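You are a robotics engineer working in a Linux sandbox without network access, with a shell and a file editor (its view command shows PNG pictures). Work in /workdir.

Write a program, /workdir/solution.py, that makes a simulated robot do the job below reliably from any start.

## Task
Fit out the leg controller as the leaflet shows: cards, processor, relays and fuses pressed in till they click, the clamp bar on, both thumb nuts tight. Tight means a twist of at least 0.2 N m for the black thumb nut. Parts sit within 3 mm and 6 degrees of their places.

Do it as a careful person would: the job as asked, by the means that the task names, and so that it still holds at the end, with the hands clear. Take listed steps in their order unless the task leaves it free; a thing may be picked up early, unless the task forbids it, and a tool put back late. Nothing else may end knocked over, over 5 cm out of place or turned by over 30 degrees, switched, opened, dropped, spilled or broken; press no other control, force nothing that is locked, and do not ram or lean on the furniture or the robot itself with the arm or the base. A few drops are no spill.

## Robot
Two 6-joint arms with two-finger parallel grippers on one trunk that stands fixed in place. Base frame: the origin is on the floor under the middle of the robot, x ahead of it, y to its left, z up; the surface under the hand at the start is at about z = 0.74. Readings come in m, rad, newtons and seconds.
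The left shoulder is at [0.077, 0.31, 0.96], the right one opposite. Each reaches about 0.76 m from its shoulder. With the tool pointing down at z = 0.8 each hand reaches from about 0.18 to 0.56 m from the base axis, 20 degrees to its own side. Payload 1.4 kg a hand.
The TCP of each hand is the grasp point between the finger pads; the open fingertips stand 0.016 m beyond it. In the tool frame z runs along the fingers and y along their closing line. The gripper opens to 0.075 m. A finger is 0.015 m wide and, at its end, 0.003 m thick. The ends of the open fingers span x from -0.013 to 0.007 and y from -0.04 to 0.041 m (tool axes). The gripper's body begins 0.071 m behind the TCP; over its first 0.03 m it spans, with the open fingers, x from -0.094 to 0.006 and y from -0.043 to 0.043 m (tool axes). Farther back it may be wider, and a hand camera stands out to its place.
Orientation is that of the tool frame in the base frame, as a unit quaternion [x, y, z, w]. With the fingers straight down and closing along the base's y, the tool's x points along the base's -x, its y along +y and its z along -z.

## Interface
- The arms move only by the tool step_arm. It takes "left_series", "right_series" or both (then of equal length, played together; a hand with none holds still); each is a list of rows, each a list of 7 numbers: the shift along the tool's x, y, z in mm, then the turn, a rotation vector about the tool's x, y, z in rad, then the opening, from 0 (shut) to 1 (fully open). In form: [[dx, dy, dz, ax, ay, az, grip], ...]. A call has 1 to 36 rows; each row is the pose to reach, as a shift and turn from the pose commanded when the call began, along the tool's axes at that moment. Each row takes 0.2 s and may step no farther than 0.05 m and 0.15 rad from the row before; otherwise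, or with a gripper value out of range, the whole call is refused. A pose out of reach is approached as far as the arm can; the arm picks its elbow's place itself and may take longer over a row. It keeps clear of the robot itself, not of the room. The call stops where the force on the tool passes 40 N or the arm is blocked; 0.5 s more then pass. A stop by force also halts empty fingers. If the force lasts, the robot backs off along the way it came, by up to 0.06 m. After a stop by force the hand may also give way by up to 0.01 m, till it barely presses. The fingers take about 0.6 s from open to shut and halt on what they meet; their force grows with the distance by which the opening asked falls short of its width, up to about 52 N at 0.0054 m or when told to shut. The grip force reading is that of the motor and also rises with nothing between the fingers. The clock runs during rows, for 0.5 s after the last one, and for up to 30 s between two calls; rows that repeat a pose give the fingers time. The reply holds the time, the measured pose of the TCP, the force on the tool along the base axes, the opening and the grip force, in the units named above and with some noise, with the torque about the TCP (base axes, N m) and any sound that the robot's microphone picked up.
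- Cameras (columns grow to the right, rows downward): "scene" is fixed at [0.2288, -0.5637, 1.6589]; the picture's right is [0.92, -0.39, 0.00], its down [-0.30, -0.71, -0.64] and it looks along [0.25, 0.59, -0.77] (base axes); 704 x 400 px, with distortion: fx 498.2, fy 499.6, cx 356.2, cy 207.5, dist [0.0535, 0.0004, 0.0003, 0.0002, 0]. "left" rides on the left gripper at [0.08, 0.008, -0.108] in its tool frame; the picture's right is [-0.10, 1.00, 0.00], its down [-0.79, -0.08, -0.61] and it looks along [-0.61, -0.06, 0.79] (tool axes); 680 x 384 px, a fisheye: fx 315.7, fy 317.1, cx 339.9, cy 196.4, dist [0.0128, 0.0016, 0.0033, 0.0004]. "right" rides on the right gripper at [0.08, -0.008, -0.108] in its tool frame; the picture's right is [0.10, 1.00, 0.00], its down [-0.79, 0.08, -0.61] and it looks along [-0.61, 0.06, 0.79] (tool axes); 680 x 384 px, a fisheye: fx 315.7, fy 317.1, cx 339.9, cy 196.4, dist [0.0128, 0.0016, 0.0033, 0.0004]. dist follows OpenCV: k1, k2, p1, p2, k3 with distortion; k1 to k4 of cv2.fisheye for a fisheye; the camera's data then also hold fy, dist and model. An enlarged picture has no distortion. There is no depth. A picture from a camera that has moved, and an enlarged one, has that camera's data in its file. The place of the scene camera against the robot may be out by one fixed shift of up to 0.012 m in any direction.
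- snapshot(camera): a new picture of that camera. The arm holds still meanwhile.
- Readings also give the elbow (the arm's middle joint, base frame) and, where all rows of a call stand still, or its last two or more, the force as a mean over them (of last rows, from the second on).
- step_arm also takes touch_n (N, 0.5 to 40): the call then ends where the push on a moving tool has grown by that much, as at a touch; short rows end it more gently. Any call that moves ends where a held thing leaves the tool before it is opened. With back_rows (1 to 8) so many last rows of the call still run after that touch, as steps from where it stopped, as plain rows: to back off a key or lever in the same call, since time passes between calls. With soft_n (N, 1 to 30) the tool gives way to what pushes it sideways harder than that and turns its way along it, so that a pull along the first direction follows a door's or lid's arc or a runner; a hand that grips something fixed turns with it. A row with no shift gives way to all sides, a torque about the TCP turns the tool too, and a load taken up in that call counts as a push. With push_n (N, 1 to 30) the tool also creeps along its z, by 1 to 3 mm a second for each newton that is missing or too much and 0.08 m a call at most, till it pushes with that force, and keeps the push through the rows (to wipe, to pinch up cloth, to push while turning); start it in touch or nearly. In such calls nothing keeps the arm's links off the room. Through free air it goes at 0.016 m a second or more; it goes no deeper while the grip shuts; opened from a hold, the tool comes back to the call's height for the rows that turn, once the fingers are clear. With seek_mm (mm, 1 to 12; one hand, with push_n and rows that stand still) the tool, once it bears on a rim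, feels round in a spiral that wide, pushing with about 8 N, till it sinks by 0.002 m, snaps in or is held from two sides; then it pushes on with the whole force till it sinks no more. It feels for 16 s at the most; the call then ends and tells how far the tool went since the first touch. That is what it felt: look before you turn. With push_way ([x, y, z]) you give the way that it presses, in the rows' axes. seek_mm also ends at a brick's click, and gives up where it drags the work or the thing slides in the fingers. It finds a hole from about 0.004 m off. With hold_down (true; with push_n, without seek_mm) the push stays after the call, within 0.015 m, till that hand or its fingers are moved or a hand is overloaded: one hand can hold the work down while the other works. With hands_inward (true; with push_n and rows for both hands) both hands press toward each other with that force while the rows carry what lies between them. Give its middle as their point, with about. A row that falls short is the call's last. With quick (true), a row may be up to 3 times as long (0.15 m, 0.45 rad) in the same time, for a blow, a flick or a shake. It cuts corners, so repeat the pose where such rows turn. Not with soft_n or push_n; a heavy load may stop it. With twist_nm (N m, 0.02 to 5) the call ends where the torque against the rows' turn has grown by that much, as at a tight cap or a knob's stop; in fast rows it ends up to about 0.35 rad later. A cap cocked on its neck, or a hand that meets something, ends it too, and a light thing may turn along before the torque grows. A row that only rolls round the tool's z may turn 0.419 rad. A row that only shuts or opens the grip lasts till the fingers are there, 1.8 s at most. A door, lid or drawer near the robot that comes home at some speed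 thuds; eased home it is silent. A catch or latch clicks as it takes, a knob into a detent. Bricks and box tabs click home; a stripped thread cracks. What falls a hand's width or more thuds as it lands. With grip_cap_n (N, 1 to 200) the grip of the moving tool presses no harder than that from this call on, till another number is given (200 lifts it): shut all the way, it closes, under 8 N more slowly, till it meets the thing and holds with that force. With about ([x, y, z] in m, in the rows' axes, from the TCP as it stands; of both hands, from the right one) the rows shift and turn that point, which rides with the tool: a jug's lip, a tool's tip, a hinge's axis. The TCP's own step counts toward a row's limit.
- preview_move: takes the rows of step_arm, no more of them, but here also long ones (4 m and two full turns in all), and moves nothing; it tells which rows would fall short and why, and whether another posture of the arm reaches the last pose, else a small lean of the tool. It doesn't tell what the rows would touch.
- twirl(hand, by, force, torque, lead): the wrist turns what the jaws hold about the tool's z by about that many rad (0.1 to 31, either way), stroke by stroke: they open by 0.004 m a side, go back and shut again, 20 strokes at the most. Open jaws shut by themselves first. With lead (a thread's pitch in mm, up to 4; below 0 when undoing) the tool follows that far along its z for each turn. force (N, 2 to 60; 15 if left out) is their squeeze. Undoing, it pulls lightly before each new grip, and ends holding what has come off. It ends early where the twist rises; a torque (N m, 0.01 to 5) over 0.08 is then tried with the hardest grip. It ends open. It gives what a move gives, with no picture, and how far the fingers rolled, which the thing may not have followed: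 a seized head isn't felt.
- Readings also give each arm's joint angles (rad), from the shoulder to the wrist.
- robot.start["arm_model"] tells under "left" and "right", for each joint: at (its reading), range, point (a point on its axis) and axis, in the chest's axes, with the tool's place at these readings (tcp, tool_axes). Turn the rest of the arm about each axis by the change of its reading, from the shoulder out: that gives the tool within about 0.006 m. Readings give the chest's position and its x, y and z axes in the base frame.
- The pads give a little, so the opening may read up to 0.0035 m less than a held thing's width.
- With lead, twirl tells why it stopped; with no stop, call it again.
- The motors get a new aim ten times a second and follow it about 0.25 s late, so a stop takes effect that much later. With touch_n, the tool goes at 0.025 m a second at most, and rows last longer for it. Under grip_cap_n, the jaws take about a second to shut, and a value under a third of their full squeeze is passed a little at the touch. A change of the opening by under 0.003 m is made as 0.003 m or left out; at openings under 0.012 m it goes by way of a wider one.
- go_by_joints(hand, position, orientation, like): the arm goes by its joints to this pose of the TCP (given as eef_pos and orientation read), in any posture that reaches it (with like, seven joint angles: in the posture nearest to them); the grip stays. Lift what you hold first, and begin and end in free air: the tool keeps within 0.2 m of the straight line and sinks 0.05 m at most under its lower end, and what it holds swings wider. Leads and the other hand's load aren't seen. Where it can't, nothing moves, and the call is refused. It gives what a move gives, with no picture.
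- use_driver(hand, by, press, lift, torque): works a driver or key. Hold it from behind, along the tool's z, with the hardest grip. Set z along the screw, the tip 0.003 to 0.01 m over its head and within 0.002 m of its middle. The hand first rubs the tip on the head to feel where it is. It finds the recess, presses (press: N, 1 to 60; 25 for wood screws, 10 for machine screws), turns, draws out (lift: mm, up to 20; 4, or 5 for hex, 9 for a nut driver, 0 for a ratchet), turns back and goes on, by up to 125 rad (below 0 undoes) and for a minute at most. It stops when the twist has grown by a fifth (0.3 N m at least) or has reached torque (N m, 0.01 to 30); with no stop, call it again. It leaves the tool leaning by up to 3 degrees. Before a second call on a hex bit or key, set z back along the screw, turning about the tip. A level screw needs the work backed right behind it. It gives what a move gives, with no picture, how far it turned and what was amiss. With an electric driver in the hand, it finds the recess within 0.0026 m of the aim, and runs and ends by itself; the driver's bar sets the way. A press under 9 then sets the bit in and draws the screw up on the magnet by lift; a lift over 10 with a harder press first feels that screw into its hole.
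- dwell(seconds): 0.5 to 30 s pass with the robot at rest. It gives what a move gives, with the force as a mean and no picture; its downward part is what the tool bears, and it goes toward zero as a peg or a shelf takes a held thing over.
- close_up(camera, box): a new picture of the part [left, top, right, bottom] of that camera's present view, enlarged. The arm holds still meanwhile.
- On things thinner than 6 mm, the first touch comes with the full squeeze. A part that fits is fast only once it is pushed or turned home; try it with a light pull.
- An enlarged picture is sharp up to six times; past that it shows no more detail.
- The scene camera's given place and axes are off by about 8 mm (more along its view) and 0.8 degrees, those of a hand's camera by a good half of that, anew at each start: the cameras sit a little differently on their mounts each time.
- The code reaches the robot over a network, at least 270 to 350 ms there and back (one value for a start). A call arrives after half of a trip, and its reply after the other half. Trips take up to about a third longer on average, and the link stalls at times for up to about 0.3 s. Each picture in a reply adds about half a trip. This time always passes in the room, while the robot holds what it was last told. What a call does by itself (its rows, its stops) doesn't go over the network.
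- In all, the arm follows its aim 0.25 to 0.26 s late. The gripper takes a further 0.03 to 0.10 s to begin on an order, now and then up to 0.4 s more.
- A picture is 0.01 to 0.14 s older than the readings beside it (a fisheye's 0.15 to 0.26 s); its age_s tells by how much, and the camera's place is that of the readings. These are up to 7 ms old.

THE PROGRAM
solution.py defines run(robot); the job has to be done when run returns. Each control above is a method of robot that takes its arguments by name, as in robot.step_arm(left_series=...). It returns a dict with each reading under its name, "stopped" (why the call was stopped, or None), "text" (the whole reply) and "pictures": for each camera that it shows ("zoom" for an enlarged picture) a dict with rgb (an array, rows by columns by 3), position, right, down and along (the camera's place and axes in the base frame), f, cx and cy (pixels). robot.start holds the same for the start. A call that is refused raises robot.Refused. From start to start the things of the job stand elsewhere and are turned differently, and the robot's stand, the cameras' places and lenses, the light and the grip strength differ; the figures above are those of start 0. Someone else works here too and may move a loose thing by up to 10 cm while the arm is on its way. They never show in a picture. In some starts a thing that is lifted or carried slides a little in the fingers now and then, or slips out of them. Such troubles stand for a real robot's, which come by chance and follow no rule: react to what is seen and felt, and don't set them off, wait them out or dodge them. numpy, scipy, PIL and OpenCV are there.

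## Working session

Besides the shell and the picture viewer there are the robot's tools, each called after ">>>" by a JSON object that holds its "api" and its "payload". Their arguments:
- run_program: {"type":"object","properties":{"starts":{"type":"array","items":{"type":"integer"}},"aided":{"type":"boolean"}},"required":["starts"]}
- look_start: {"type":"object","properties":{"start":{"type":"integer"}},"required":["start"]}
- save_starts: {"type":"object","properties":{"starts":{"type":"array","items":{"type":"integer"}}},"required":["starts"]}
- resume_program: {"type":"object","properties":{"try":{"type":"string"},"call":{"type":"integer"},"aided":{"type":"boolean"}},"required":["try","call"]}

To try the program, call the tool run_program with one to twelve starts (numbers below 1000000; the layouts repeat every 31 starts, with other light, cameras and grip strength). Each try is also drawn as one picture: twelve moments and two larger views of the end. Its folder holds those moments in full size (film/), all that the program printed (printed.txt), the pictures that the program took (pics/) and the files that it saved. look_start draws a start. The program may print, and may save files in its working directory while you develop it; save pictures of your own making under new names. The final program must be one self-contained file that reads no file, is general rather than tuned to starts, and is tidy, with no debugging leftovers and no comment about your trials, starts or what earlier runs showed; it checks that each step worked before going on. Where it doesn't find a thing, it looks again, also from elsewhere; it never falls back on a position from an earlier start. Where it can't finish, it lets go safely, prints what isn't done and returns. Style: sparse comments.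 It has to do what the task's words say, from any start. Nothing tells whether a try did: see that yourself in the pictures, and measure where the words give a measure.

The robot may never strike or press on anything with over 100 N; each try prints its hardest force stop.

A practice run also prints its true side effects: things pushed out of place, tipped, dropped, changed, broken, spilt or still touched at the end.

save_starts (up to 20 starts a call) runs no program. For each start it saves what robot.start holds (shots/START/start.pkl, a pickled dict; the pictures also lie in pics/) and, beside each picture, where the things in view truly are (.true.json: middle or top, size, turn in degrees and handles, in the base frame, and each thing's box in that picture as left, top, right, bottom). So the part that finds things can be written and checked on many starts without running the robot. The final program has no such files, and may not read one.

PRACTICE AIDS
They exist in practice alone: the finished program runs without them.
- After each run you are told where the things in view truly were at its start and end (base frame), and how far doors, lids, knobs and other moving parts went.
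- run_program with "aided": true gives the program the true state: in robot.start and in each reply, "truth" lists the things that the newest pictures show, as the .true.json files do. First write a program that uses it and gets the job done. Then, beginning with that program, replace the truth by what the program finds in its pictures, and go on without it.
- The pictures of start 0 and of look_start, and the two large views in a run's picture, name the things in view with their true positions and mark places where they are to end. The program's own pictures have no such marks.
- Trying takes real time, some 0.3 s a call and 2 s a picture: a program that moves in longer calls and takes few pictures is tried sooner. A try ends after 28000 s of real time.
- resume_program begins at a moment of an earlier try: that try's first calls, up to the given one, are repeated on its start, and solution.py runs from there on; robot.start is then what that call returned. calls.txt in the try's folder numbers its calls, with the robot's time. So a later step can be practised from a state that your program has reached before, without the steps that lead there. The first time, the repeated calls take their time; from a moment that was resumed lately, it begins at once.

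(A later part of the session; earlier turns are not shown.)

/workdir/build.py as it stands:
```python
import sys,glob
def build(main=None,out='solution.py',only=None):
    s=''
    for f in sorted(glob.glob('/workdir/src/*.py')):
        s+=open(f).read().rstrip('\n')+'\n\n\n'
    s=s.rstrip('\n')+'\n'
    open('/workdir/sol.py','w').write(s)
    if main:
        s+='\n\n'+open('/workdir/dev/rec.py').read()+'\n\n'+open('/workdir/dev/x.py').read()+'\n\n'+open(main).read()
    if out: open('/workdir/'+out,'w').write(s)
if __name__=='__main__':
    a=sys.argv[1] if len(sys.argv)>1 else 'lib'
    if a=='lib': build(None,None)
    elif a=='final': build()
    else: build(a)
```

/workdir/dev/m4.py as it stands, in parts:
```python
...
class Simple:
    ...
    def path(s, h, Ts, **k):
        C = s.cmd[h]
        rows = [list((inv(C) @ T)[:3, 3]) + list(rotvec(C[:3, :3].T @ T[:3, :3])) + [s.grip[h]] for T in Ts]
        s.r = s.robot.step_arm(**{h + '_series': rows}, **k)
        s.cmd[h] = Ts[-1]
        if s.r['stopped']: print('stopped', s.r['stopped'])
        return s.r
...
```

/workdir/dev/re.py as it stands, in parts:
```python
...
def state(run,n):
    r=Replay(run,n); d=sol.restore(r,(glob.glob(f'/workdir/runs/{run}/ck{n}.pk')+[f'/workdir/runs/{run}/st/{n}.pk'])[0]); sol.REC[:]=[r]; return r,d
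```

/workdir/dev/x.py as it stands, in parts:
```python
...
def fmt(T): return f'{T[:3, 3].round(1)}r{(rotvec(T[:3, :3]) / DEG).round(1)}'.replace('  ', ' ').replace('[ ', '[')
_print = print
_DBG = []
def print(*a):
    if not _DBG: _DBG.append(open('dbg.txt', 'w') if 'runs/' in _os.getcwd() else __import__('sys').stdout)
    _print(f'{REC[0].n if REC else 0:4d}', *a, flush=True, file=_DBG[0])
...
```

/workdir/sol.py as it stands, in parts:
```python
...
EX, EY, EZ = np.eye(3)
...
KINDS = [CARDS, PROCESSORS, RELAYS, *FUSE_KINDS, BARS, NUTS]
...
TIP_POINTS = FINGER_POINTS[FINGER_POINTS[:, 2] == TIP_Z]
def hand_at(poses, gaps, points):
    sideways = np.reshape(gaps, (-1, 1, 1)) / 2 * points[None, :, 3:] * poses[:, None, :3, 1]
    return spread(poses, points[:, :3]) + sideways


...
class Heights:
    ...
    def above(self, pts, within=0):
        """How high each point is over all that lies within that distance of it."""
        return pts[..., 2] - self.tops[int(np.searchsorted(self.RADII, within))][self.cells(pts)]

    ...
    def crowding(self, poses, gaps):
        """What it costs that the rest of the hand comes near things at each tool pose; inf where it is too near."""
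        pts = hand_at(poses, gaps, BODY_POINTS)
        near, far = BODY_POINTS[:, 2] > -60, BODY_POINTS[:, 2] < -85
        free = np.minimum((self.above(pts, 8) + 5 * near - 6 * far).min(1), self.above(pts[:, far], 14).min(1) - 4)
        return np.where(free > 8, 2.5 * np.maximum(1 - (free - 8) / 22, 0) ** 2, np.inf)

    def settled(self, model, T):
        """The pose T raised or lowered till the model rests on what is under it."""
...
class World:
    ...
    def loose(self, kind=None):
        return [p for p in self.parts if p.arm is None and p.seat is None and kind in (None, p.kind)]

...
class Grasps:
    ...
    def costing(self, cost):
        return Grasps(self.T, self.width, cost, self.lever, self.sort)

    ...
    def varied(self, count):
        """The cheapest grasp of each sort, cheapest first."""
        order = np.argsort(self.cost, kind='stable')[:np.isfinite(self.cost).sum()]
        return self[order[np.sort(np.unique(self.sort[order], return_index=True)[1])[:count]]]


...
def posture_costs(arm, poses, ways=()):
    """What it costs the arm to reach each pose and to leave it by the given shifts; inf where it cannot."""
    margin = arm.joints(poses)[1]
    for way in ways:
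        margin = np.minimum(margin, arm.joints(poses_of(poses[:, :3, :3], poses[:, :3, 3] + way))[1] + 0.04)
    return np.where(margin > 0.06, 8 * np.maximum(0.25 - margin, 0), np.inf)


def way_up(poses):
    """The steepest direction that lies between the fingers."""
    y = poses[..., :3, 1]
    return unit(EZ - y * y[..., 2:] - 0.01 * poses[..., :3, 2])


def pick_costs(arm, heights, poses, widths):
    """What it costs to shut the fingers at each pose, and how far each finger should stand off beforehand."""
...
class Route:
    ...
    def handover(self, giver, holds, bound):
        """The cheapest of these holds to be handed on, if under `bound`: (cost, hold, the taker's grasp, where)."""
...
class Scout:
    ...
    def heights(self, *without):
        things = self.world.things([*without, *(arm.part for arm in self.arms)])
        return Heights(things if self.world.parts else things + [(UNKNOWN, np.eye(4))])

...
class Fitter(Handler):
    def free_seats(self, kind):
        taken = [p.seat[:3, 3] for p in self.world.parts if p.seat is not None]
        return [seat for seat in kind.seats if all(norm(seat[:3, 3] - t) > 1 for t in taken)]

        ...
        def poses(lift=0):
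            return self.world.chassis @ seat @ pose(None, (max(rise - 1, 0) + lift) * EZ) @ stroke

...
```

>>> {"api": "run_program", "payload": {"starts": [8,14,0,9], "aided": true}}

```text
start 8: the program ran to its end; ended at 1376 s after 613 calls; force stops 0; side effects: none; picture: runs/038_start8/film.png
truly, at the start (base frame, m): leg controller chassis middle [0.511, 0.059, 0.785], turned 160.0 degrees; orange clamp bar middle [0.523, 0.33, 0.763], turned -83.0 degrees; purple motor card middle [0.447, 0.403, 0.775], turned -83.0 degrees; purple motor card middle [0.454, 0.347, 0.775], turned -83.0 degrees; purple motor card middle [0.501, 0.274, 0.764], turned -173.0 degrees; purple motor card middle [0.467, 0.236, 0.775], turned -83.0 degrees; yellow blade fuse middle [0.462, -0.382, 0.744], turned -46.0 degrees; green blade fuse middle [0.51, -0.137, 0.755], turned 35.0 degrees; orange blade fuse middle [0.635, -0.369, 0.744], turned -165.0 degrees; red blade fuse middle [0.559, -0.092, 0.75], turned 89.0 degrees; blue power relay middle [0.516, -0.255, 0.762], turned -19.0 degrees; blue power relay middle [0.597, -0.094, 0.758], turned 90.0 degrees; red processor module middle [0.555, -0.158, 0.764], turned -90.0 degrees; black thumb nut middle [0.413, 0.464, 0.753], turned 18.0 degrees; black thumb nut middle [0.567, 0.318, 0.758], turned 3.0 degrees; motor card board middle [0.514, 0.329, 0.753], turned -83.0 degrees
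truly, at the end (base frame, m): leg controller chassis middle [0.511, 0.059, 0.785], turned 160.0 degrees; orange clamp bar middle [0.523, 0.33, 0.763], turned -82.0 degrees; purple motor card middle [0.511, 0.014, 0.787], turned 160.0 degrees; purple motor card middle [0.477, 0.026, 0.787], turned 160.0 degrees; purple motor card middle [0.545, 0.002, 0.787], turned 160.0 degrees; purple motor card middle [0.443, 0.038, 0.787], turned 160.0 degrees; yellow blade fuse middle [0.462, -0.382, 0.744], turned -46.0 degrees; green blade fuse middle [0.51, -0.137, 0.755], turned 35.0 degrees; orange blade fuse middle [0.635, -0.369, 0.744], turned -165.0 degrees; red blade fuse middle [0.546, 0.086, 0.78], turned -20.0 degrees; blue power relay middle [0.465, 0.116, 0.781], turned -20.0 degrees; blue power relay middle [0.43, 0.129, 0.781], turned 160.0 degrees; red processor module middle [0.507, 0.1, 0.777], turned 160.0 degrees; black thumb nut middle [0.413, 0.464, 0.753], turned 18.0 degrees; black thumb nut middle [0.567, 0.318, 0.758], turned 3.0 degrees; motor card board middle [0.514, 0.329, 0.753], turned -83.0 degrees

start 14: the program ran to its end; ended at 1930 s after 842 calls; force stops 0; side effects: none; picture: runs/038_start14/film.png
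truly, at the start (base frame, m): leg controller chassis middle [0.518, 0.067, 0.785], turned -1.0 degrees; orange clamp bar middle [0.545, 0.345, 0.763], turned -79.0 degrees; purple motor card middle [0.465, 0.413, 0.775], turned -79.0 degrees; purple motor card middle [0.476, 0.358, 0.775], turned -79.0 degrees; purple motor card middle [0.46, 0.321, 0.763], turned -79.0 degrees; purple motor card middle [0.503, 0.214, 0.756], turned 174.0 degrees; yellow blade fuse middle [0.518, -0.28, 0.755], turned 28.0 degrees; green blade fuse middle [0.48, -0.065, 0.744], turned -105.0 degrees; orange blade fuse middle [0.745, -0.345, 0.744], turned -167.0 degrees; red blade fuse middle [0.484, -0.179, 0.755], turned -8.0 degrees; blue power relay middle [0.573, -0.206, 0.762], turned 150.0 degrees; blue power relay middle [0.401, -0.209, 0.754], turned 170.0 degrees; red processor module middle [0.522, -0.097, 0.76], turned 23.0 degrees; black thumb nut middle [0.45, 0.448, 0.758], turned -66.0 degrees; black thumb nut middle [0.63, 0.226, 0.751], turned 162.0 degrees; motor card board middle [0.537, 0.344, 0.753], turned -79.0 degrees
truly, at the end (base frame, m): leg controller chassis middle [0.518, 0.066, 0.785], turned -1.0 degrees; orange clamp bar middle [0.545, 0.345, 0.763], turned -79.0 degrees; purple motor card middle [0.467, 0.108, 0.787], turned -1.0 degrees; purple motor card middle [0.503, 0.108, 0.788], turned -1.0 degrees; purple motor card middle [0.539, 0.108, 0.787], turned -1.0 degrees; purple motor card middle [0.575, 0.108, 0.787], turned -1.0 degrees; yellow blade fuse middle [0.518, -0.28, 0.755], turned 28.0 degrees; green blade fuse middle [0.48, -0.065, 0.744], turned -105.0 degrees; orange blade fuse middle [0.745, -0.345, 0.744], turned -167.0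 degrees; red blade fuse middle [0.494, 0.029, 0.78], turned 180.0 degrees; blue power relay middle [0.58, 0.028, 0.781], turned -1.0 degrees; blue power relay middle [0.618, 0.028, 0.783], turned 0.0 degrees; red processor module middle [0.536, 0.029, 0.777], turned 0.0 degrees; black thumb nut middle [0.45, 0.448, 0.758], turned -66.0 degrees; black thumb nut middle [0.63, 0.226, 0.751], turned 162.0 degrees; motor card board middle [0.537, 0.344, 0.753], turned -79.0 degrees

start 0: the program ran to its end; ended at 3110 s after 1444 calls; force stops 0; side effects: none; picture: runs/038_start0/film.png
truly, at the start (base frame, m): leg controller chassis middle [0.47, 0.054, 0.785], turned 34.0 degrees; orange clamp bar middle [0.538, 0.33, 0.763], turned -90.0 degrees; purple motor card middle [0.472, 0.412, 0.775], turned -90.0 degrees; purple motor card middle [0.472, 0.356, 0.775], turned -90.0 degrees; purple motor card middle [0.503, 0.297, 0.765], turned 102.0 degrees; purple motor card middle [0.433, 0.219, 0.756], turned 62.0 degrees; yellow blade fuse middle [0.637, -0.267, 0.756], turned 0.0 degrees; green blade fuse middle [0.447, -0.171, 0.755], turned 55.0 degrees; orange blade fuse middle [0.599, -0.318, 0.755], turned 21.0 degrees; red blade fuse middle [0.508, -0.223, 0.755], turned 148.0 degrees; blue power relay middle [0.409, -0.282, 0.751], turned 71.0 degrees; blue power relay middle [0.43, -0.372, 0.751], turned -57.0 degrees; red processor module middle [0.556, -0.156, 0.764], turned -90.0 degrees; black thumb nut middle [0.646, 0.341, 0.747], turned -87.0 degrees; black thumb nut middle [0.582, 0.403, 0.758], turned 71.0 degrees; motor card board middle [0.53, 0.33, 0.753], turned -90.0 degrees
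truly, at the end (base frame, m): leg controller chassis middle [0.47, 0.054, 0.785], turned 34.0 degrees; orange clamp bar middle [0.446, 0.089, 0.814], turned 34.0 degrees; purple motor card middle [0.404, 0.06, 0.787], turned 34.0 degrees; purple motor card middle [0.434, 0.08, 0.787], turned 34.0 degrees; purple motor card middle [0.464, 0.1, 0.787], turned 34.0 degrees; purple motor card middle [0.494, 0.12, 0.787], turned 34.0 degrees; yellow blade fuse middle [0.407, -0.034, 0.781], turned 34.0 degrees; green blade fuse middle [0.428, -0.02, 0.78], turned 34.0 degrees; orange blade fuse middle [0.45, -0.005, 0.78], turned 34.0 degrees; red blade fuse middle [0.471, 0.009, 0.78], turned -146.0 degrees; blue power relay middle [0.574, 0.079, 0.782], turned -146.0 degrees; blue power relay middle [0.543, 0.057, 0.781], turned 34.0 degrees; red processor module middle [0.506, 0.033, 0.776], turned 34.0 degrees; black thumb nut middle [0.53, 0.145, 0.825], turned -90.0 degrees; black thumb nut middle [0.364, 0.033, 0.825], turned 151.0 degrees; motor card board middle [0.532, 0.33, 0.753], turned -91.0 degrees

start 9: the program ran to its end; ended at 1417 s after 694 calls; force stops 0; side effects: ctl bar is still touched; picture: runs/038_start9/film.png
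truly, at the start (base frame, m): leg controller chassis middle [0.52, 0.05, 0.785], turned -90.0 degrees; orange clamp bar middle [0.554, 0.328, 0.763], turned -89.0 degrees; purple motor card middle [0.487, 0.409, 0.775], turned -89.0 degrees; purple motor card middle [0.488, 0.353, 0.775], turned -89.0 degrees; purple motor card middle [0.489, 0.297, 0.775], turned -89.0 degrees; purple motor card middle [0.49, 0.241, 0.775], turned -89.0 degrees; yellow blade fuse middle [0.451, -0.292, 0.755], turned -77.0 degrees; green blade fuse middle [0.483, -0.093, 0.75], turned 93.0 degrees; orange blade fuse middle [0.48, -0.379, 0.744], turned -85.0 degrees; red blade fuse middle [0.462, -0.232, 0.755], turned -27.0 degrees; blue power relay middle [0.507, -0.312, 0.762], turned 175.0 degrees; blue power relay middle [0.561, -0.369, 0.755], turned -102.0 degrees; red processor module middle [0.533, -0.202, 0.765], turned -170.0 degrees; black thumb nut middle [0.601, 0.418, 0.758], turned -11.0 degrees; black thumb nut middle [0.595, 0.32, 0.758], turned -176.0 degrees; motor card board middle [0.546, 0.328, 0.753], turned -89.0 degrees
truly, at the end (base frame, m): leg controller chassis middle [0.52, 0.05, 0.785], turned -90.0 degrees; orange clamp bar middle [0.438, 0.156, 0.845], turned -41.0 degrees; purple motor card middle [0.563, 0.101, 0.787], turned -90.0 degrees; purple motor card middle [0.562, 0.065, 0.787], turned -90.0 degrees; purple motor card middle [0.562, -0.007, 0.787], turned -90.0 degrees; purple motor card middle [0.562, 0.029, 0.787], turned -90.0 degrees; yellow blade fuse middle [0.482, 0.152, 0.78], turned 90.0 degrees; green blade fuse middle [0.482, 0.126, 0.78], turned -90.0 degrees; orange blade fuse middle [0.482, 0.1, 0.78], turned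 90.0 degrees; red blade fuse middle [0.482, 0.074, 0.78], turned 90.0 degrees; blue power relay middle [0.482, -0.012, 0.781], turned -90.0 degrees; blue power relay middle [0.482, -0.05, 0.782], turned 90.0 degrees; red processor module middle [0.482, 0.032, 0.777], turned -90.0 degrees; black thumb nut middle [0.601, 0.418, 0.758], turned -11.0 degrees; black thumb nut middle [0.595, 0.32, 0.758], turned -176.0 degrees; motor card board middle [0.546, 0.328, 0.753], turned -89.0 degrees
```

```bash
cd /workdir; cat > dev/sm <<'E'
#!/bin/bash
# dev/sm RUNNUMBER : troubles and milestones
for d in /workdir/runs/$1_start*; do echo "== ${d##*/}: $(grep ' time ' $d/dbg.txt | awk '{printf "%s ", $1}') $(grep ' time ' $d/dbg.txt | tail -1 | awk '{print $(NF-1)"s"}')"; grep -e TROUBLE -e END -e Giving -e 'Error' -e twists $d/dbg.txt | grep -v 'twists.*\[[^]]*$' | awk '!/twists/ || / 0\.[3-9]/' | sed 's/  */ /g' | cut -c1-150 | head -${2:-14}; done
E
chmod +x dev/sm; dev/sm 038
```

```text
== 038_start0: 69 109 243 318 586 665 749 804 862 918 958 996 1190 1443  1760s
 140 TROUBLE Trouble the fingers did not get round the motor card 
 430 TROUBLE Trouble the processor does not find its slots 
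 480 TROUBLE Trouble the processor does not find its slots 
 536 TROUBLE Trouble the processor does not find its slots 
1186 twists 0.02 [-0.01 0. 0.02 0. 0.02 0.02 0.02 0.02 0.02 0.1 0.08 0.11 0.16 0.22 0.26 0.34 0.4 ]
1204 TROUBLE Trouble the fingers did not get round the thumb nut 
1222 TROUBLE Trouble the fingers did not get round the thumb nut 
1439 twists 0.02 [-0.01 0.01 -0.05 0.01 0. 0.01 0.02 -0.01 0.04 0.08 0.04 0.15 0.25 0.25 0.31 0.35 0.41]
1444 END []
== 038_start14: 95 137 219 317 361 426 685 749  860s
 502 TROUBLE Trouble the relay is not home 
 582 TROUBLE Trouble the relay is not home 
 663 TROUBLE Trouble the relay is not home 
 755 TROUBLE Trouble the orange fuse cannot be gripped 
 761 TROUBLE Trouble the orange fuse cannot be gripped 
 768 TROUBLE Trouble the orange fuse cannot be gripped 
 774 TROUBLE Trouble the orange fuse cannot be gripped 
 781 TROUBLE Trouble the orange fuse cannot be gripped 
 787 TROUBLE Trouble the orange fuse cannot be gripped 
 794 TROUBLE Trouble the orange fuse cannot be gripped 
 800 TROUBLE Trouble the orange fuse cannot be gripped 
 807 TROUBLE Trouble the orange fuse cannot be gripped 
 813 TROUBLE Trouble the orange fuse cannot be gripped 
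 820 TROUBLE Trouble the orange fuse cannot be gripped 
== 038_start8: 76 115 158 213 299 357 431 527  588s
 274 TROUBLE Trouble the processor does not show as expected 
 391 TROUBLE Trouble the fingers did not get round the relay 
 532 TROUBLE Trouble the orange fuse cannot be gripped 
 538 TROUBLE Trouble the orange fuse cannot be gripped 
 544 TROUBLE Trouble the orange fuse cannot be gripped 
 550 TROUBLE Trouble the orange fuse cannot be gripped 
 556 TROUBLE Trouble the orange fuse cannot be gripped 
 562 TROUBLE Trouble the orange fuse cannot be gripped 
 568 TROUBLE Trouble the orange fuse cannot be gripped 
 574 TROUBLE Trouble the orange fuse cannot be gripped 
 580 TROUBLE Trouble the orange fuse cannot be gripped 
 586 TROUBLE Trouble the orange fuse cannot be gripped 
 592 TROUBLE Trouble the orange fuse cannot be gripped 
 598 TROUBLE Trouble the orange fuse cannot be gripped 
== 038_start9: 72 111 149 189 231 285 343 405 461 516 576  678s
 611 TROUBLE Trouble the right arm has no free way 
 614 TROUBLE Trouble the right arm has no free way 
 617 TROUBLE Trouble the right arm has no free way 
 620 TROUBLE Trouble the right arm has no free way 
 623 TROUBLE Trouble the right arm has no free way 
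 626 TROUBLE Trouble the right arm has no free way 
 629 TROUBLE Trouble the right arm has no free way 
 632 TROUBLE Trouble the right arm has no free way 
 635 TROUBLE Trouble the right arm has no free way 
 640 TROUBLE Trouble the right arm has no free way 
 643 TROUBLE Trouble the right arm has no free way 
 646 TROUBLE Trouble the right arm has no free way 
 649 TROUBLE Trouble the right arm has no free way 
 652 TROUBLE Trouble the right arm has no free way 
```

```bash
cd /workdir; ls dev; sed -n '1,/^def fingertip_pose/p' src/55_grasps.py; sed -n '/^class Route/,$p' src/55_grasps.py
```

```text
b1.py
b2.py
b3.py
ba0.py
both.sh
cal_board.py
cal_ch.py
cal_grip.py
cal_nut.py
cal_parts.py
cq.py
crop.py
e1.py
e2.py
ed.py
feas.py
fkerr.py
fkerr2.py
fric.py
full.py
he.py
hv.py
j1.py
j2.py
j3.py
j4.py
k1.py
k2.py
k3.py
k4.py
kp.py
kq.py
lag.py
lg
load.py
m1.py
m2.py
m3.py
m4.py
m5.py
m6.py
m7.py
m8.py
nutfeas.py
off.py
re.py
rec.py
s1.py
show.py
simple.py
sm
tr.py
tx.py
vis.py
x.py
# ---------------------------------------------------------------- grasps, and the way from hand to hand

HANDOVER_COST = 3.0
RELEASE = 4.0    # how far each finger opens to let go
EYE = (80.0, 0.0, -108.0)
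NUT_WIDTH, PITCH, STROKE_STEP = 25.4, 1.0, 0.115
NUT_TWIST = 0.33    # N m, beyond the wrist's friction


class Grasps:
    """Poses of the tool in a part's frame; alike ones are of the same `sort`."""

    def __init__(self, T, width, cost, lever, sort):
        self.T, self.width, self.cost, self.lever, self.sort = T, width, cost, lever, sort

    def __len__(self):
        return len(self.cost)

    def __getitem__(self, i):
        return Grasps(self.T[i], self.width[i], self.cost[i], self.lever[i], self.sort[i])

    def costing(self, cost):
        return Grasps(self.T, self.width, cost, self.lever, self.sort)

    @staticmethod
    def joined(sets):
        return Grasps(*[np.concatenate([getattr(g, a) for g in sets]) for a in ('T', 'width', 'cost', 'lever', 'sort')])

    def under(self, symmetries):
        return Grasps.joined([Grasps(S @ self.T, self.width, self.cost, self.lever, self.sort * 32 + k)
                              for k, S in enumerate(symmetries)])

    def varied(self, count):
        """The cheapest grasp of each sort, cheapest first."""
        order = np.argsort(self.cost, kind='stable')[:np.isfinite(self.cost).sum()]
        return self[order[np.sort(np.unique(self.sort[order], return_index=True)[1])[:count]]]


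def face_grasps(kind, number, axis, ranges, cost):
    low, high = np.array(ranges, float).T
    middle, width, across = (low + high) / 2, high[axis] - low[axis], np.eye(3)[axis]
    lines = [np.linspace(a, b, min(int((b - a) / 1.5), 60) + 1) if k != axis and b - a > 2 else [(a + b) / 2]
             for k, (a, b) in enumerate(ranges)]
    face = np.array(list(itertools.product(*lines))) - middle
    pitch = max(3.0, (high - low).max() / 16)
    wire, sets = kind.model.wire(2.5), []
    for k, side in itertools.product(range(24), (1, -1)):
        R = frame(rot(across * k * 15 * DEG) @ np.roll(across, 1), side * across)
        x, _, z = (face @ R).T
        reach = x.max() // pitch + 2
        spots = np.array([(a, 0, z.min() + depth - TIP_Z) for a in np.arange(-reach, reach + 1) * pitch
                          for depth in (5, 6.2, 7.4, 8.6, 10, 12, 14, 17, 20, 24, 28) if depth < np.ptp(z) + 8])
        x, z = x - spots[:, :1], z - spots[:, 2:]
        touched = (z < TIP_Z - 1.2) & (z > -12) & (x < FINGER_EDGE - 1.2) & (x > swept_edge(z) + 1.6)
        share = touched / (touched.sum(1, keepdims=True) + 1e-9)
        centre = share @ face
        size = np.sqrt(np.maximum(share @ (face * face).sum(1) - (centre * centre).sum(1), 0))
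        finger, body = hand_distance(((wire - middle) @ R)[None] - spots[:, None], width)
        i = np.flatnonzero((size > 1.9) & (finger.min(1) > -0.75) & (body.min(1) > 8))
        for spare in (1.5, 5.5):
            poses = poses_of(np.tile(R, (len(i), 1, 1)), middle + spots[i] @ R.T)
            i = i[kind.model.distance(hand_at(poses, width + 2 * spare, FINGER_POINTS)).min(1, initial=9) > 0.9]
        lever = np.linalg.norm((centre[i] + middle - kind.model.centre * EZ)[:, :2] * (1 - across[:2]), axis=1)
        costs = cost + 3 * np.maximum(1 - size[i] / 5, 0) + 0.6 * np.linalg.norm(centre[i], axis=1) / kind.model.radius
        place = np.round(centre[i] @ R / (2 * pitch)) @ [1, 0, 40] + 400
        sets.append(Grasps(poses_of(np.tile(R, (len(i), 1, 1)), middle + spots[i] @ R.T), np.full(len(i), width),
                           costs, lever, ((number * 24 + k) * 2 + (side > 0)) * 1000 + place.astype(int)))
    return Grasps.joined(sets)


@functools.lru_cache(None)
def grasps_of(kind):
    return Grasps.joined([face_grasps(kind, number, *face) for number, face in enumerate(kind.faces)])


def alike(poses, others):
    """Which poses are nearly the same as one of the others."""
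    return ((np.einsum('nij,kij->nk', poses[:, :3, :3], others[:, :3, :3]) > 2.85) &
            (np.linalg.norm(poses[:, None, :3, 3] - others[:, :3, 3], axis=2) < 12)).any(1)


def posture_costs(arm, poses, ways=()):
    """What it costs the arm to reach each pose and to leave it by the given shifts; inf where it cannot."""
    margin = arm.joints(poses)[1]
    for way in ways:
        margin = np.minimum(margin, arm.joints(poses_of(poses[:, :3, :3], poses[:, :3, 3] + way))[1] + 0.04)
    return np.where(margin > 0.06, 8 * np.maximum(0.25 - margin, 0), np.inf)


def way_up(poses):
    """The steepest direction that lies between the fingers."""
    y = poses[..., :3, 1]
    return unit(EZ - y * y[..., 2:] - 0.01 * poses[..., :3, 2])


def pick_costs(arm, heights, poses, widths):
    """What it costs to shut the fingers at each pose, and how far each finger should stand off beforehand."""
    ways = way_up(poses)
    cost = posture_costs(arm, poses, [45 * ways, 45 * EZ]) + 3 * poses[:, 2, 1] ** 2 + 0.4 * (1 + poses[:, 2, 2])
    i = np.flatnonzero(np.isfinite(cost) & (poses[:, 2, 2] < 0.05) & (ways[:, 2] > 0.5))
    i = i[heights.above(hand_at(poses[i], widths[i] + 4, TIP_POINTS)).min(1) > 0.4]
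    cost[i] += heights.crowding(poses[i], widths[i] + 8)
    i = i[np.isfinite(cost[i])]
    play, stand_off = np.full(len(poses), -1.0), np.zeros(len(poses))
    for spare in (2.0, 3.0, 4.0, 5.5):
        room = np.minimum(heights.room(poses[i], widths[i] + 2 * spare) + 0.3, spare - 0.5)
        better = i[room > play[i]]
        play[better], stand_off[better] = room[room > play[i]], spare
        i = i[(room >= spare - 0.5)]
    i = np.flatnonzero(play > 0)
    aslant = i[ways[i, 2] < 0.98]
    for back in (6, 14, 28):
        raised = poses_of(poses[aslant, :3, :3], poses[aslant, :3, 3] + back * ways[aslant])
        play[aslant[heights.room(raised, widths[aslant] + 2 * stand_off[aslant]) < 0]] = -1
    cost[i] += 0.6 * np.maximum(1.5 - heights.above(hand_at(poses[i], widths[i] + 2 * stand_off[i],
                                                             FINGER_POINTS)).min(1), 0)
    return np.where(play > 0, cost + np.interp(play, [0.3, 1.3, 2.4, 3.5, 5], [5, 2.2, 0.9, 0.3, 0]), np.inf), stand_off


def blindness(grasps):
    """What it costs to hold the bar so that neither hole shows between the camera and the fingers."""
    x, _, z = spread(np.linalg.inv(grasps), [(x, 0, BAR_HEIGHT / 2) for x, _ in POSTS]).T
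    return np.interp(np.arctan2(80 - x, z + 108) / DEG, [4, 8, 26, 32], [2.5, 0, 0, 2.5]).min(0)


def lean_costs(poses):
    lean = 1 + poses[:, 2, 2]
    return 3 * lean + 12 * lean ** 2


def view_costs(heights, poses, target):
    """What it costs that the camera has a flat or hidden view of a point from each tool pose."""
    eyes = spread(poses, [EYE])[:, 0]
    return np.interp(unit(eyes - target)[:, 2], [0.14, 0.39, 0.6], [3, 0.5, 0]) + 1.2 * ~heights.in_sight(eyes, target)


def seat_costs(arm, heights, kind, seat, grasps, slack=0.0):
    """What it costs to set a part on a seat with each grasp, for each way round that it fits.

    With `slack`, the fingers need only take the part to that far above its seat.
    """
    seat = shifted(seat, slack * EZ)
    poses = (seat @ kind.symmetries[:, None] @ grasps.T).reshape(-1, 4, 4)
    widths = np.tile(grasps.width, len(kind.symmetries))
    cost = np.full(len(poses), np.inf)
    i = np.flatnonzero(poses[:, 2, 2] < 0.05)
    cost[i] = posture_costs(arm, poses[i], [EZ * (kind.travel + 25), 35 * way_up(poses[i])]) + lean_costs(poses[i])
    cost[i[heights.above(hand_at(poses[i], widths[i], TIP_POINTS)).min(1, initial=0) < 0]] = np.inf
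    i = np.flatnonzero(np.isfinite(cost))
    cost[i] += heights.crowding(poses[i], widths[i] + 2 * RELEASE)
    play = np.minimum(heights.room(poses[i], widths[i] + 2 * RELEASE) + 1, heights.room(poses[i], widths[i]))
    over = heights.above(hand_at(poses[i], widths[i], FINGER_POINTS)).min(1, initial=np.inf)
    cost[i] += np.where((play > 0) & (over > 1.5), np.interp(play, [1, 2, 3, 5], [2.5, 1, 0.4, 0]), np.inf)
    cost[i] += np.interp(over, [1.5, 3, 5], [1.2, 0.4, 0])
    if kind is BARS:
        cost += np.tile(blindness(grasps.T), len(kind.symmetries))
    else:
        landed = (kind.travel + 6) * EZ
        cost[i] += view_costs(heights, poses_of(poses[i, :3, :3], poses[i, :3, 3] + landed), seat[:3, 3] + landed)
    return cost.reshape(len(kind.symmetries), -1) + grasps.cost + grasps.lever * kind.fussiness


def fingertip_pose(arms, heights, point):
class Route:
    """The cheapest ways to get a part of one kind onto one of the given seats."""

    def __init__(self, arms, heights, kind, seats, failed=()):
        self.arms, self.heights, self.kind, self.seats, self.failed = arms, heights, kind, seats, failed
        self.grasps = grasps_of(kind)
        self.direct = {arm: self.seat_costs(arm, self.grasps).min((0, 1)) + self.shunning(arm, self.grasps)
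                       for arm in arms}
        self.ends = {}

    def shunning(self, arm, grasps):
        """What it costs that grasps are like those with which this arm has failed."""
        cost = np.zeros(len(grasps))
        for hand, T in self.failed:
            cost += 2.0 * (hand == arm.hand) * alike(grasps.T, self.kind.symmetries @ T)
        return cost

    def other(self, arm):
        return self.arms[1 - self.arms.index(arm)]

    def seat_costs(self, arm, grasps, slack=0.0):
        return np.array([seat_costs(arm, self.heights, self.kind, seat, grasps, slack) for seat in self.seats])

    def all_round(self, grasps, count):
        grasps = grasps.varied(count)
        return grasps.under(self.kind.symmetries).varied(2 * count) if self.kind.round else grasps

    def takers(self, arm, handovers):
        """Grasps of this arm with what it costs to finish from each, with so many more handovers."""
        if (arm, handovers) not in self.ends:
            if handovers == 0:
                ends = self.all_round(self.grasps.costing(self.direct[arm]), 260)
            else:
                onward = self.takers(self.other(arm), handovers - 1)[:120]
                ends = self.all_round(self.grasps, 500)
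                ends = ends[np.random.default_rng(0).permutation(len(ends))[:150]]
                cost = [(handover_costs(ends[i], onward) + onward.cost).min(initial=np.inf) for i in range(len(ends))]
                ends = ends.costing(ends.cost + cost + 1 + self.shunning(arm, ends)).varied(150)
            self.ends[arm, handovers] = ends
        return self.ends[arm, handovers]

    def handover(self, giver, holds, bound):
        """The cheapest of these holds to be handed on, if under `bound`: (cost, hold, the taker's grasp, where)."""
        best, taker = (bound, None, None, None), self.other(giver)
        for more in range(3):
            if not len(holds) or holds.cost[0] + (HANDOVER_COST + 1) * (more + 1) > best[0]:
                break
            takers, pairs = self.takers(taker, more), []
            limit = best[0]
            for i in range(len(holds)):
                some = np.flatnonzero(holds.cost[i] + HANDOVER_COST + takers.cost < limit)
                costs = holds.cost[i] + handover_costs(holds[i], takers[some]) + takers.cost[some]
                pairs += [(costs[j], i, some[j]) for j in np.argsort(costs)[:8] if costs[j] < limit]
                limit = min(limit, costs.min(initial=np.inf) + 3)
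            for cost, i, j in sorted(pairs)[:25]:
                if cost + 0.5 < best[0]:
                    T, extra = meeting(giver, taker, self.heights, holds[i], takers[j])
                    if cost + extra < best[0]:
                        best = cost + extra, holds[i], takers[j], T
        return best

    def start(self, part, heights, shunned=()):
        """The cheapest way to pick the part up: (cost, arm, grasp)."""
        grasps = self.grasps.under(self.kind.symmetries) if self.kind.round else self.grasps
        poses, options, picks = part.pose @ grasps.T, [(np.inf, None, None)], {}
        for arm in self.arms:
            cost = pick_costs(arm, heights, poses, grasps.width)[0]
            for tried in shunned:
                cost += 1.5 * alike(poses, tried[None])
            total = cost + np.resize(self.direct[arm], len(cost))
            options.append((total.min(), arm, grasps[total.argmin()]))
            picks[arm] = grasps.costing(cost + grasps.cost).varied(120)
        for arm in self.arms:
            cost, hold, _, _ = self.handover(arm, picks[arm], min(option[0] for option in options))
            if hold is not None:
                options.append((cost, arm, hold))
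        return min(options, key=lambda option: option[0])
```

```bash
cd /workdir; cat src/45_space.py; dev/lg 038_start8 527 540; dev/lg 038_start14 749 762; dev/lg 038_start9 576 615
```

```text
# ---------------------------------------------------------------- room to move

def hand_points():
    """Points on the fingers' ends and on the rest of the hand; the last column is the finger (-1, 1) or 0."""
    zs, swept, thick = np.array(FINGER[::-1]).T
    ends, rest = [], []
    for z in (16, 13, 10, 6, 2, -3, -9, -15, -22, -30, -38, -46, -56):
        edge, out = np.interp(z, zs, swept), np.interp(z, zs, thick)
        across = np.linspace(edge, FINGER_EDGE, int((FINGER_EDGE - edge) / (4 if z > 0 else 8 if z > -25 else 14)) + 2)
        (ends if z > -25 else rest).extend((x, s * y, z, s) for x in across for y in (0, out) for s in (-1, 1))
    rest += [(x, y, z, 0) for x in np.linspace(-94, 6, 8) for y in np.linspace(-48, 48, 8) for z in (-66, -80)
             if z == -66 or x in (-94, 6) or abs(y) == 48]
    rest += [(-44 + 32 * math.cos(a), 32 * math.sin(a), z, 0) for a in np.arange(8) * math.pi / 4
             for z in range(-95, -215, -22)]
    rest += [(x, y, z, 0) for x in (64, 80, 98) for y in (-22, 0, 22) for z in (-92, -112, -132)]
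    rest += [(x, y, -130, 0) for x in (0, 16, 32, 48) for y in (-14, 14)]
    return np.array(ends), np.array(rest)


FINGER_POINTS, BODY_POINTS = hand_points()
HAND_POINTS = np.vstack([FINGER_POINTS[::3], BODY_POINTS])
TIP_POINTS = FINGER_POINTS[FINGER_POINTS[:, 2] == TIP_Z]


def hand_at(poses, gaps, points):
    sideways = np.reshape(gaps, (-1, 1, 1)) / 2 * points[None, :, 3:] * poses[:, None, :3, 1]
    return spread(poses, points[:, :3]) + sideways


def swept_edge(z):
    return np.minimum(0.92 * z - 20.2, 1.85 * z + 13.5)


def hand_distance(pts, gap, spare=0.0):
    """How far points in the tool's frame are from the fingers, which may open by `spare` a side, and from the rest."""
    x, y, z = pts[..., 0], np.abs(pts[..., 1]), pts[..., 2]
    most = functools.partial(functools.reduce, np.maximum)
    out = y - gap / 2
    thick = np.minimum(np.maximum(5.55 - 0.183 * z, 3.5 - 0.41 * z), 22.8)
    finger = most([z - TIP_Z, x - FINGER_EDGE, 0.73 * (swept_edge(z) - x), pad_relief(z) - out,
                   0.95 * (out - thick - spare), -56 - z])
    palm = most([np.abs(x + 44) - 50, y - np.maximum(48, gap / 2 + 23), np.abs(z + 67) - 13])
    wrist = most([np.hypot(x + 44, y) - 32, np.abs(z + 150) - 70])
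    camera = most([np.abs(x - 80) - 18, y - 22, np.abs(z + 113) - 21])
    stalk = most([np.abs(x - 21) - 41, y - 14, np.abs(z + 130) - 16])
    return finger, functools.reduce(np.minimum, [palm, wrist, camera, stalk])


def hands_apart(A, gap_a, B, gaps_b, spare=4.0):
    """The play between a hand at A and each of the hands at B; their bodies count as larger than they are."""
    gaps_b = np.broadcast_to(gaps_b, len(B))
    play = np.full(len(B), -1.0)
    i = np.arange(len(B))
    to_a = np.float32(inv(A) @ B)
    for points, margin in ((BODY_POINTS[::5], 7), (FINGER_POINTS, 0), (BODY_POINTS, 7)):
        found = np.full(len(i), np.inf)
        for poses, gap, other in ((to_a[i], gaps_b[i], gap_a), (np.linalg.inv(to_a[i]), gap_a, gaps_b[i, None])):
            outer = np.abs(points[:, 1]) > 0
            wide = np.float32(points + np.outer(outer * points[:, 3] * spare, [0, 1, 0, 0]))
            finger, body = hand_distance(hand_at(poses, np.float32(gap), wide), np.float32(other), spare)
            found = np.minimum(found, np.minimum(finger - margin / 2, body - 7).min(1, initial=np.inf))
        play[i] = np.where(play[i] < 0, found, np.minimum(play[i], found))
        i = i[found > 0]
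    return play


def arm_links(hand, q):
    joints = fk(hand, q)[1]
    return np.vstack([np.linspace(joints[2], joints[3], 6), np.linspace(joints[3], joints[4], 3)])


class Heights:
    """For every spot of the table, the top of whatever lies within each of several distances."""
    CORNER, SIZE = np.array([150, -780]), np.array([750, 1560])
    RADII = np.array([0, 1, 2, 3, 5, 8, 14])

    def __init__(self, things):
        top = np.full(self.SIZE, TABLE, np.float32)
        for model, T in things:
            wire = apply(T, model.wire(1.0))
            (x0, y0), (x1, y1) = np.floor(wire[:, :2].min(0)), np.ceil(wire[:, :2].max(0))
            spots = np.stack(np.meshgrid(np.arange(x0, x1), np.arange(y0, y1), [TABLE]), -1).reshape(-1, 3)
            eye = np.array([(x0 + x1) / 2, (y0 + y1) / 2, TABLE + 20000])
            depth = model.cast(apply(inv(T), eye), (spots - eye) @ T[:3, :3] / 20000)[0]
            spots[:, 2] = np.maximum(eye[2] - depth, TABLE)
            pts = np.vstack([wire, spots])
            np.maximum.at(top.reshape(-1), self.cells(pts), np.float32(pts[:, 2]))
        self.tops = [top.reshape(-1)]
        for r in range(1, self.RADII[-1] + 1):
            top = cv2.dilate(top, cv2.getStructuringElement(cv2.MORPH_CROSS if r % 2 else cv2.MORPH_RECT, (3, 3)))
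            if r in self.RADII:
                self.tops.append(top.reshape(-1))

    def cells(self, pts):
        ij = np.clip((pts[..., :2] - self.CORNER + 0.5).astype(np.int32), 0, self.SIZE - 1)
        return ij[..., 0] * self.SIZE[1] + ij[..., 1]

    def above(self, pts, within=0):
        """How high each point is over all that lies within that distance of it."""
        return pts[..., 2] - self.tops[int(np.searchsorted(self.RADII, within))][self.cells(pts)]

    def sideways(self, pts):
        """For each set of points, how far it could shift sideways without touching; -1 if it touches already."""
        cells, z = self.cells(pts), pts[..., 2]
        free = sum((top[cells] < z).all(-1) for top in self.tops[:5])
        return np.r_[-1, self.RADII][free]

    def room(self, poses, gaps):
        """The sideways play of the fingers at each tool pose; -1 where they would touch."""
        gaps = np.broadcast_to(gaps, len(poses))
        play = np.full(len(poses), -1)
        i = np.flatnonzero(self.above(hand_at(poses, gaps, TIP_POINTS)).min(1) > 0.4)
        play[i] = self.sideways(hand_at(poses[i], gaps[i], FINGER_POINTS))
        return play

    def crowding(self, poses, gaps):
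        """What it costs that the rest of the hand comes near things at each tool pose; inf where it is too near."""
        pts = hand_at(poses, gaps, BODY_POINTS)
        near, far = BODY_POINTS[:, 2] > -60, BODY_POINTS[:, 2] < -85
        free = np.minimum((self.above(pts, 8) + 5 * near - 6 * far).min(1), self.above(pts[:, far], 14).min(1) - 4)
        return np.where(free > 8, 2.5 * np.maximum(1 - (free - 8) / 22, 0) ** 2, np.inf)

    def settled(self, model, T):
        """The pose T raised or lowered till the model rests on what is under it."""
        wire = model.wire(2.0)
        pts = apply(T, wire)
        afloat = self.above(pts).min()
        beside = [self.above(pts[wire[:, 2] >= 0] + d) for d in 3 * np.array([EX, -EX, EY, -EY])]
        sunk = -min(np.max(beside, axis=0).min(), pts[:, 2].min() - TABLE)
        return shifted(T, EZ * (sunk if 0 < sunk < 6 else -afloat if 0 < afloat < 8 else 0))

    def in_sight(self, eyes, target):
        steps = np.linspace(14, 110, 17)[:, None]
        return (self.above(target + unit(eyes - target)[:, None] * steps) > 0).all(1)


def vantage(arm, heights, target, distance, seen_from=(), raised=17 * DEG):
    """Joint readings from which the hand's camera sees the target well, and not as the earlier views did."""
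    grid = np.array([(0.0, 0.0)] + [(t * DEG, a * 22.5 * DEG) for t in (14, 27, 40, 52) for a in range(16)])
    tilt, azimuth = grid.T
    back = np.c_[np.sin(tilt) * np.cos(azimuth), np.sin(tilt) * np.sin(azimuth), np.cos(tilt)]
    aside = frame([0, -math.sin(raised), math.cos(raised)], EY).T
    rolls = np.array([rot(EZ * a * 15 * DEG) @ aside for a in range(24)])
    R = (np.array([frame(-b, np.array([0.31, 0.95, 0])) for b in back])[:, None] @ rolls).reshape(-1, 3, 3)
    back, tilt = np.repeat(back, 24, axis=0), np.repeat(tilt, 24)
    for far in distance * np.array([1, 1.3, 1.7, 2.2]):
        eyes = target + far * back
        poses = poses_of(R, eyes) @ inv(arm.mount)
        q, margin = arm.joints(poses)
        i = np.flatnonzero((margin > 0.08) & (poses[:, 0, 3] > 230) & (poses[:, 2, 2] < -0.3))
        i = i[heights.above(hand_at(poses[i], FULL_GAP, HAND_POINTS), 14).min(1) > 25]
        if len(i):
            cost = 0.25 * np.abs(q[i] - arm.q).sum(1) + 2 * tilt[i] ** 2 + 0.2 * np.abs(q[i, 4:]).sum(1)
            cost += 3 * ~heights.in_sight(eyes[i], target) + 3 * np.maximum(0.25 - margin[i], 0)
            for eye in seen_from:
                cost += 6 * np.maximum(0.65 - np.arccos(np.clip(back[i] @ unit(eye - target), -1, 1)), 0)
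            return q[i[cost.argmin()]], cost.min() + 4 * (far / distance - 1)
    return None, np.inf
 527 time red fuse 588 65
 532 inspect orange fuse 0.66 0.6 [628.6 -372.5 745.2]r[-118.6 -14.8 -119.1] 4 [-4.4 -5.3 -0.2]
 532 plan orange fuse inf None
 532 TROUBLE Trouble the orange fuse cannot be gripped 
 538 inspect orange fuse 0.69 0.22 [629.6 -371.4 742.6]r[-117.3 -15.6 -119.6] 1 [ 1. 1.2 -2.1]
 538 plan orange fuse inf None
 538 TROUBLE Trouble the orange fuse cannot be gripped 
 749 time red fuse 860 91
 755 inspect orange fuse 0.8 0.54 [734.3 -347.8 746.1]r[-118.4 -13.4 -122.2] 2 [-0.9 -2.7 1.2]
 755 plan orange fuse inf None
 755 TROUBLE Trouble the orange fuse cannot be gripped 
 761 inspect orange fuse 0.77 0.58 [734.6 -348.7 745.8]r[-118.6 -13.7 -122. ] 0 [ 0.3 -0.9 1.6]
 761 plan orange fuse inf None
 761 TROUBLE Trouble the orange fuse cannot be gripped 
 576 time yellow fuse 678 63
 578 pushed? 0.42 0.39 [-0.5 2.7 -3.8]
 580 inspect clamp bar 0.73 0 [560.5 327.8 760.9]r[-1.8 -2.3 90.8] 3 [0.3 0.8 0.7]
 580 plan clamp bar 7.4 ('left', '[-0. 0. 14.]r[0. 180. 0.]', 20.0, '[559.8 327.7 773.8]r[-126.7 125. -2.5]')
 589 miss [0.4 0.5 1. ]
 590 shut 18.9 20.0
 593 bring left inf 7.1 ('[-84.7 0. -7.7]r[0. 30. 0.]', '[370.3 111.1 855.1]r[-32.4 73.4 94.9]')
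 605 miss [ 1. -0.5 0.4]
 606 shut 18.9 20.0
 611 bring right 3.8 3.8 False
 614 bring right 3.8 3.8 False
```

```bash
cd /workdir; python3 build.py; cat > /tmp/t.py <<'E'
import sys; sys.path.insert(0,'/workdir')
from dev.re import *
from sol import *
for run,n in (('038_start8',537),('038_start14',760)):
    n=max(int(f[:-3]) for f in __import__('os').listdir(f'/workdir/runs/{run}/st') if int(f[:-3])<=n)
    r,d=state(run,n); F=d['F']; kind=KINDS[4]
    part=F.world.loose(kind)[0]; H=F.heights(part); part.T=H.settled(part.model,part.T)
    route=F.route(part,F.free_seats(kind))
    print(run,fmt(part.T),{a.hand:(np.isfinite(c).sum(),c.min().round(1)) for a,c in route.direct.items()},len(route.grasps))
    g=route.grasps; poses=part.T@g.T
    for arm in F.arms:
        ways=way_up(poses)
        pc=posture_costs(arm,poses,[45*ways,45*EZ]); ok=np.isfinite(pc)&(poses[:,2,2]<0.05)&(ways[:,2]>0.5)
        tip=H.above(hand_at(poses,g.width+4,TIP_POINTS)).min(1)>0.4
        cr=np.isfinite(H.crowding(poses,g.width+8))
        c=pick_costs(arm,H,poses,g.width)[0]
        print(arm.hand,ok.sum(),(ok&tip).sum(),(ok&tip&cr).sum(),np.isfinite(c).sum(),c.min(), (tip&cr).sum())
        if np.isfinite(c.min()):
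            p=g.costing(c+g.cost).varied(120); print(len(p),[fmt(T) for T in p.T[:4]], p.width[:4]); print(route.handover(arm,p,np.inf)[0])
E
export OMP_NUM_THREADS=1 OPENBLAS_NUM_THREADS=1; python3 /tmp/t.py; python3 -m dev.hv 038_start8:536 038_start8:538 038_start14:761; grep -n -A8 'def fuse_model' src/25_things.py; grep -n -B1 -A12 '^FINGER = ' src/25_things.py
```

```text
 537 038_start8 [628.6 -372.5 744.8]r[-118.6 -14.8 -119.1] {'left': (np.int64(86), np.float64(1.5)), 'right': (np.int64(100), np.float64(4.5))} 11208
 537 left 0 0 0 0 inf 116
 537 right 393 30 5 0 inf 116
 760 038_start14 [734.3 -347.8 744.2]r[-118.4 -13.4 -122.2] {'left': (np.int64(1016), np.float64(0.3)), 'right': (np.int64(856), np.float64(0.3))} 11208
 760 left 0 0 0 0 inf 263
 760 right 248 62 0 0 inf 263
108:def fuse_model(colour):
109-    return Model([box(span(0, 8.4), span(0, 28.8), (0, 19.5), colour, 0.7),
110-                  box(span(0, 9.4), span(0, 29), (17.8, 21), colour, 0.6)] +
111-                 [box(span(0, 0.8), span(y, 7.8), (-10.8, 0), 'metal') for y in (-8.2, 8.2)])
112-
113-
114-def bar_model():
115-    a = np.linspace(-1, 1, 9) * math.pi / 2
116-    end = np.c_[100 + 10 * np.cos(a), 10 * np.sin(a)]
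2-
3:FINGER = [(16, -5.5, 2.63), (-9.2, -28.7, 7.2), (-20, -36.6, 11.4), (-35, -51.3, 17.8),
4-          (-46, -71, 22.4), (-56, -91, 22.8)]    # z, x of the swept edge, thickness
5-TIP_Z, FINGER_EDGE = 16.0, 6.2
6-
7-
8-def pad_relief(z):
9-    return -0.32 + (TIP_Z - z) * 0.0386
10-
11-
12-@functools.lru_cache(400)
13-def gripper_model(gap):
14-    solids = []
15-    for s in (-1, 1):
```

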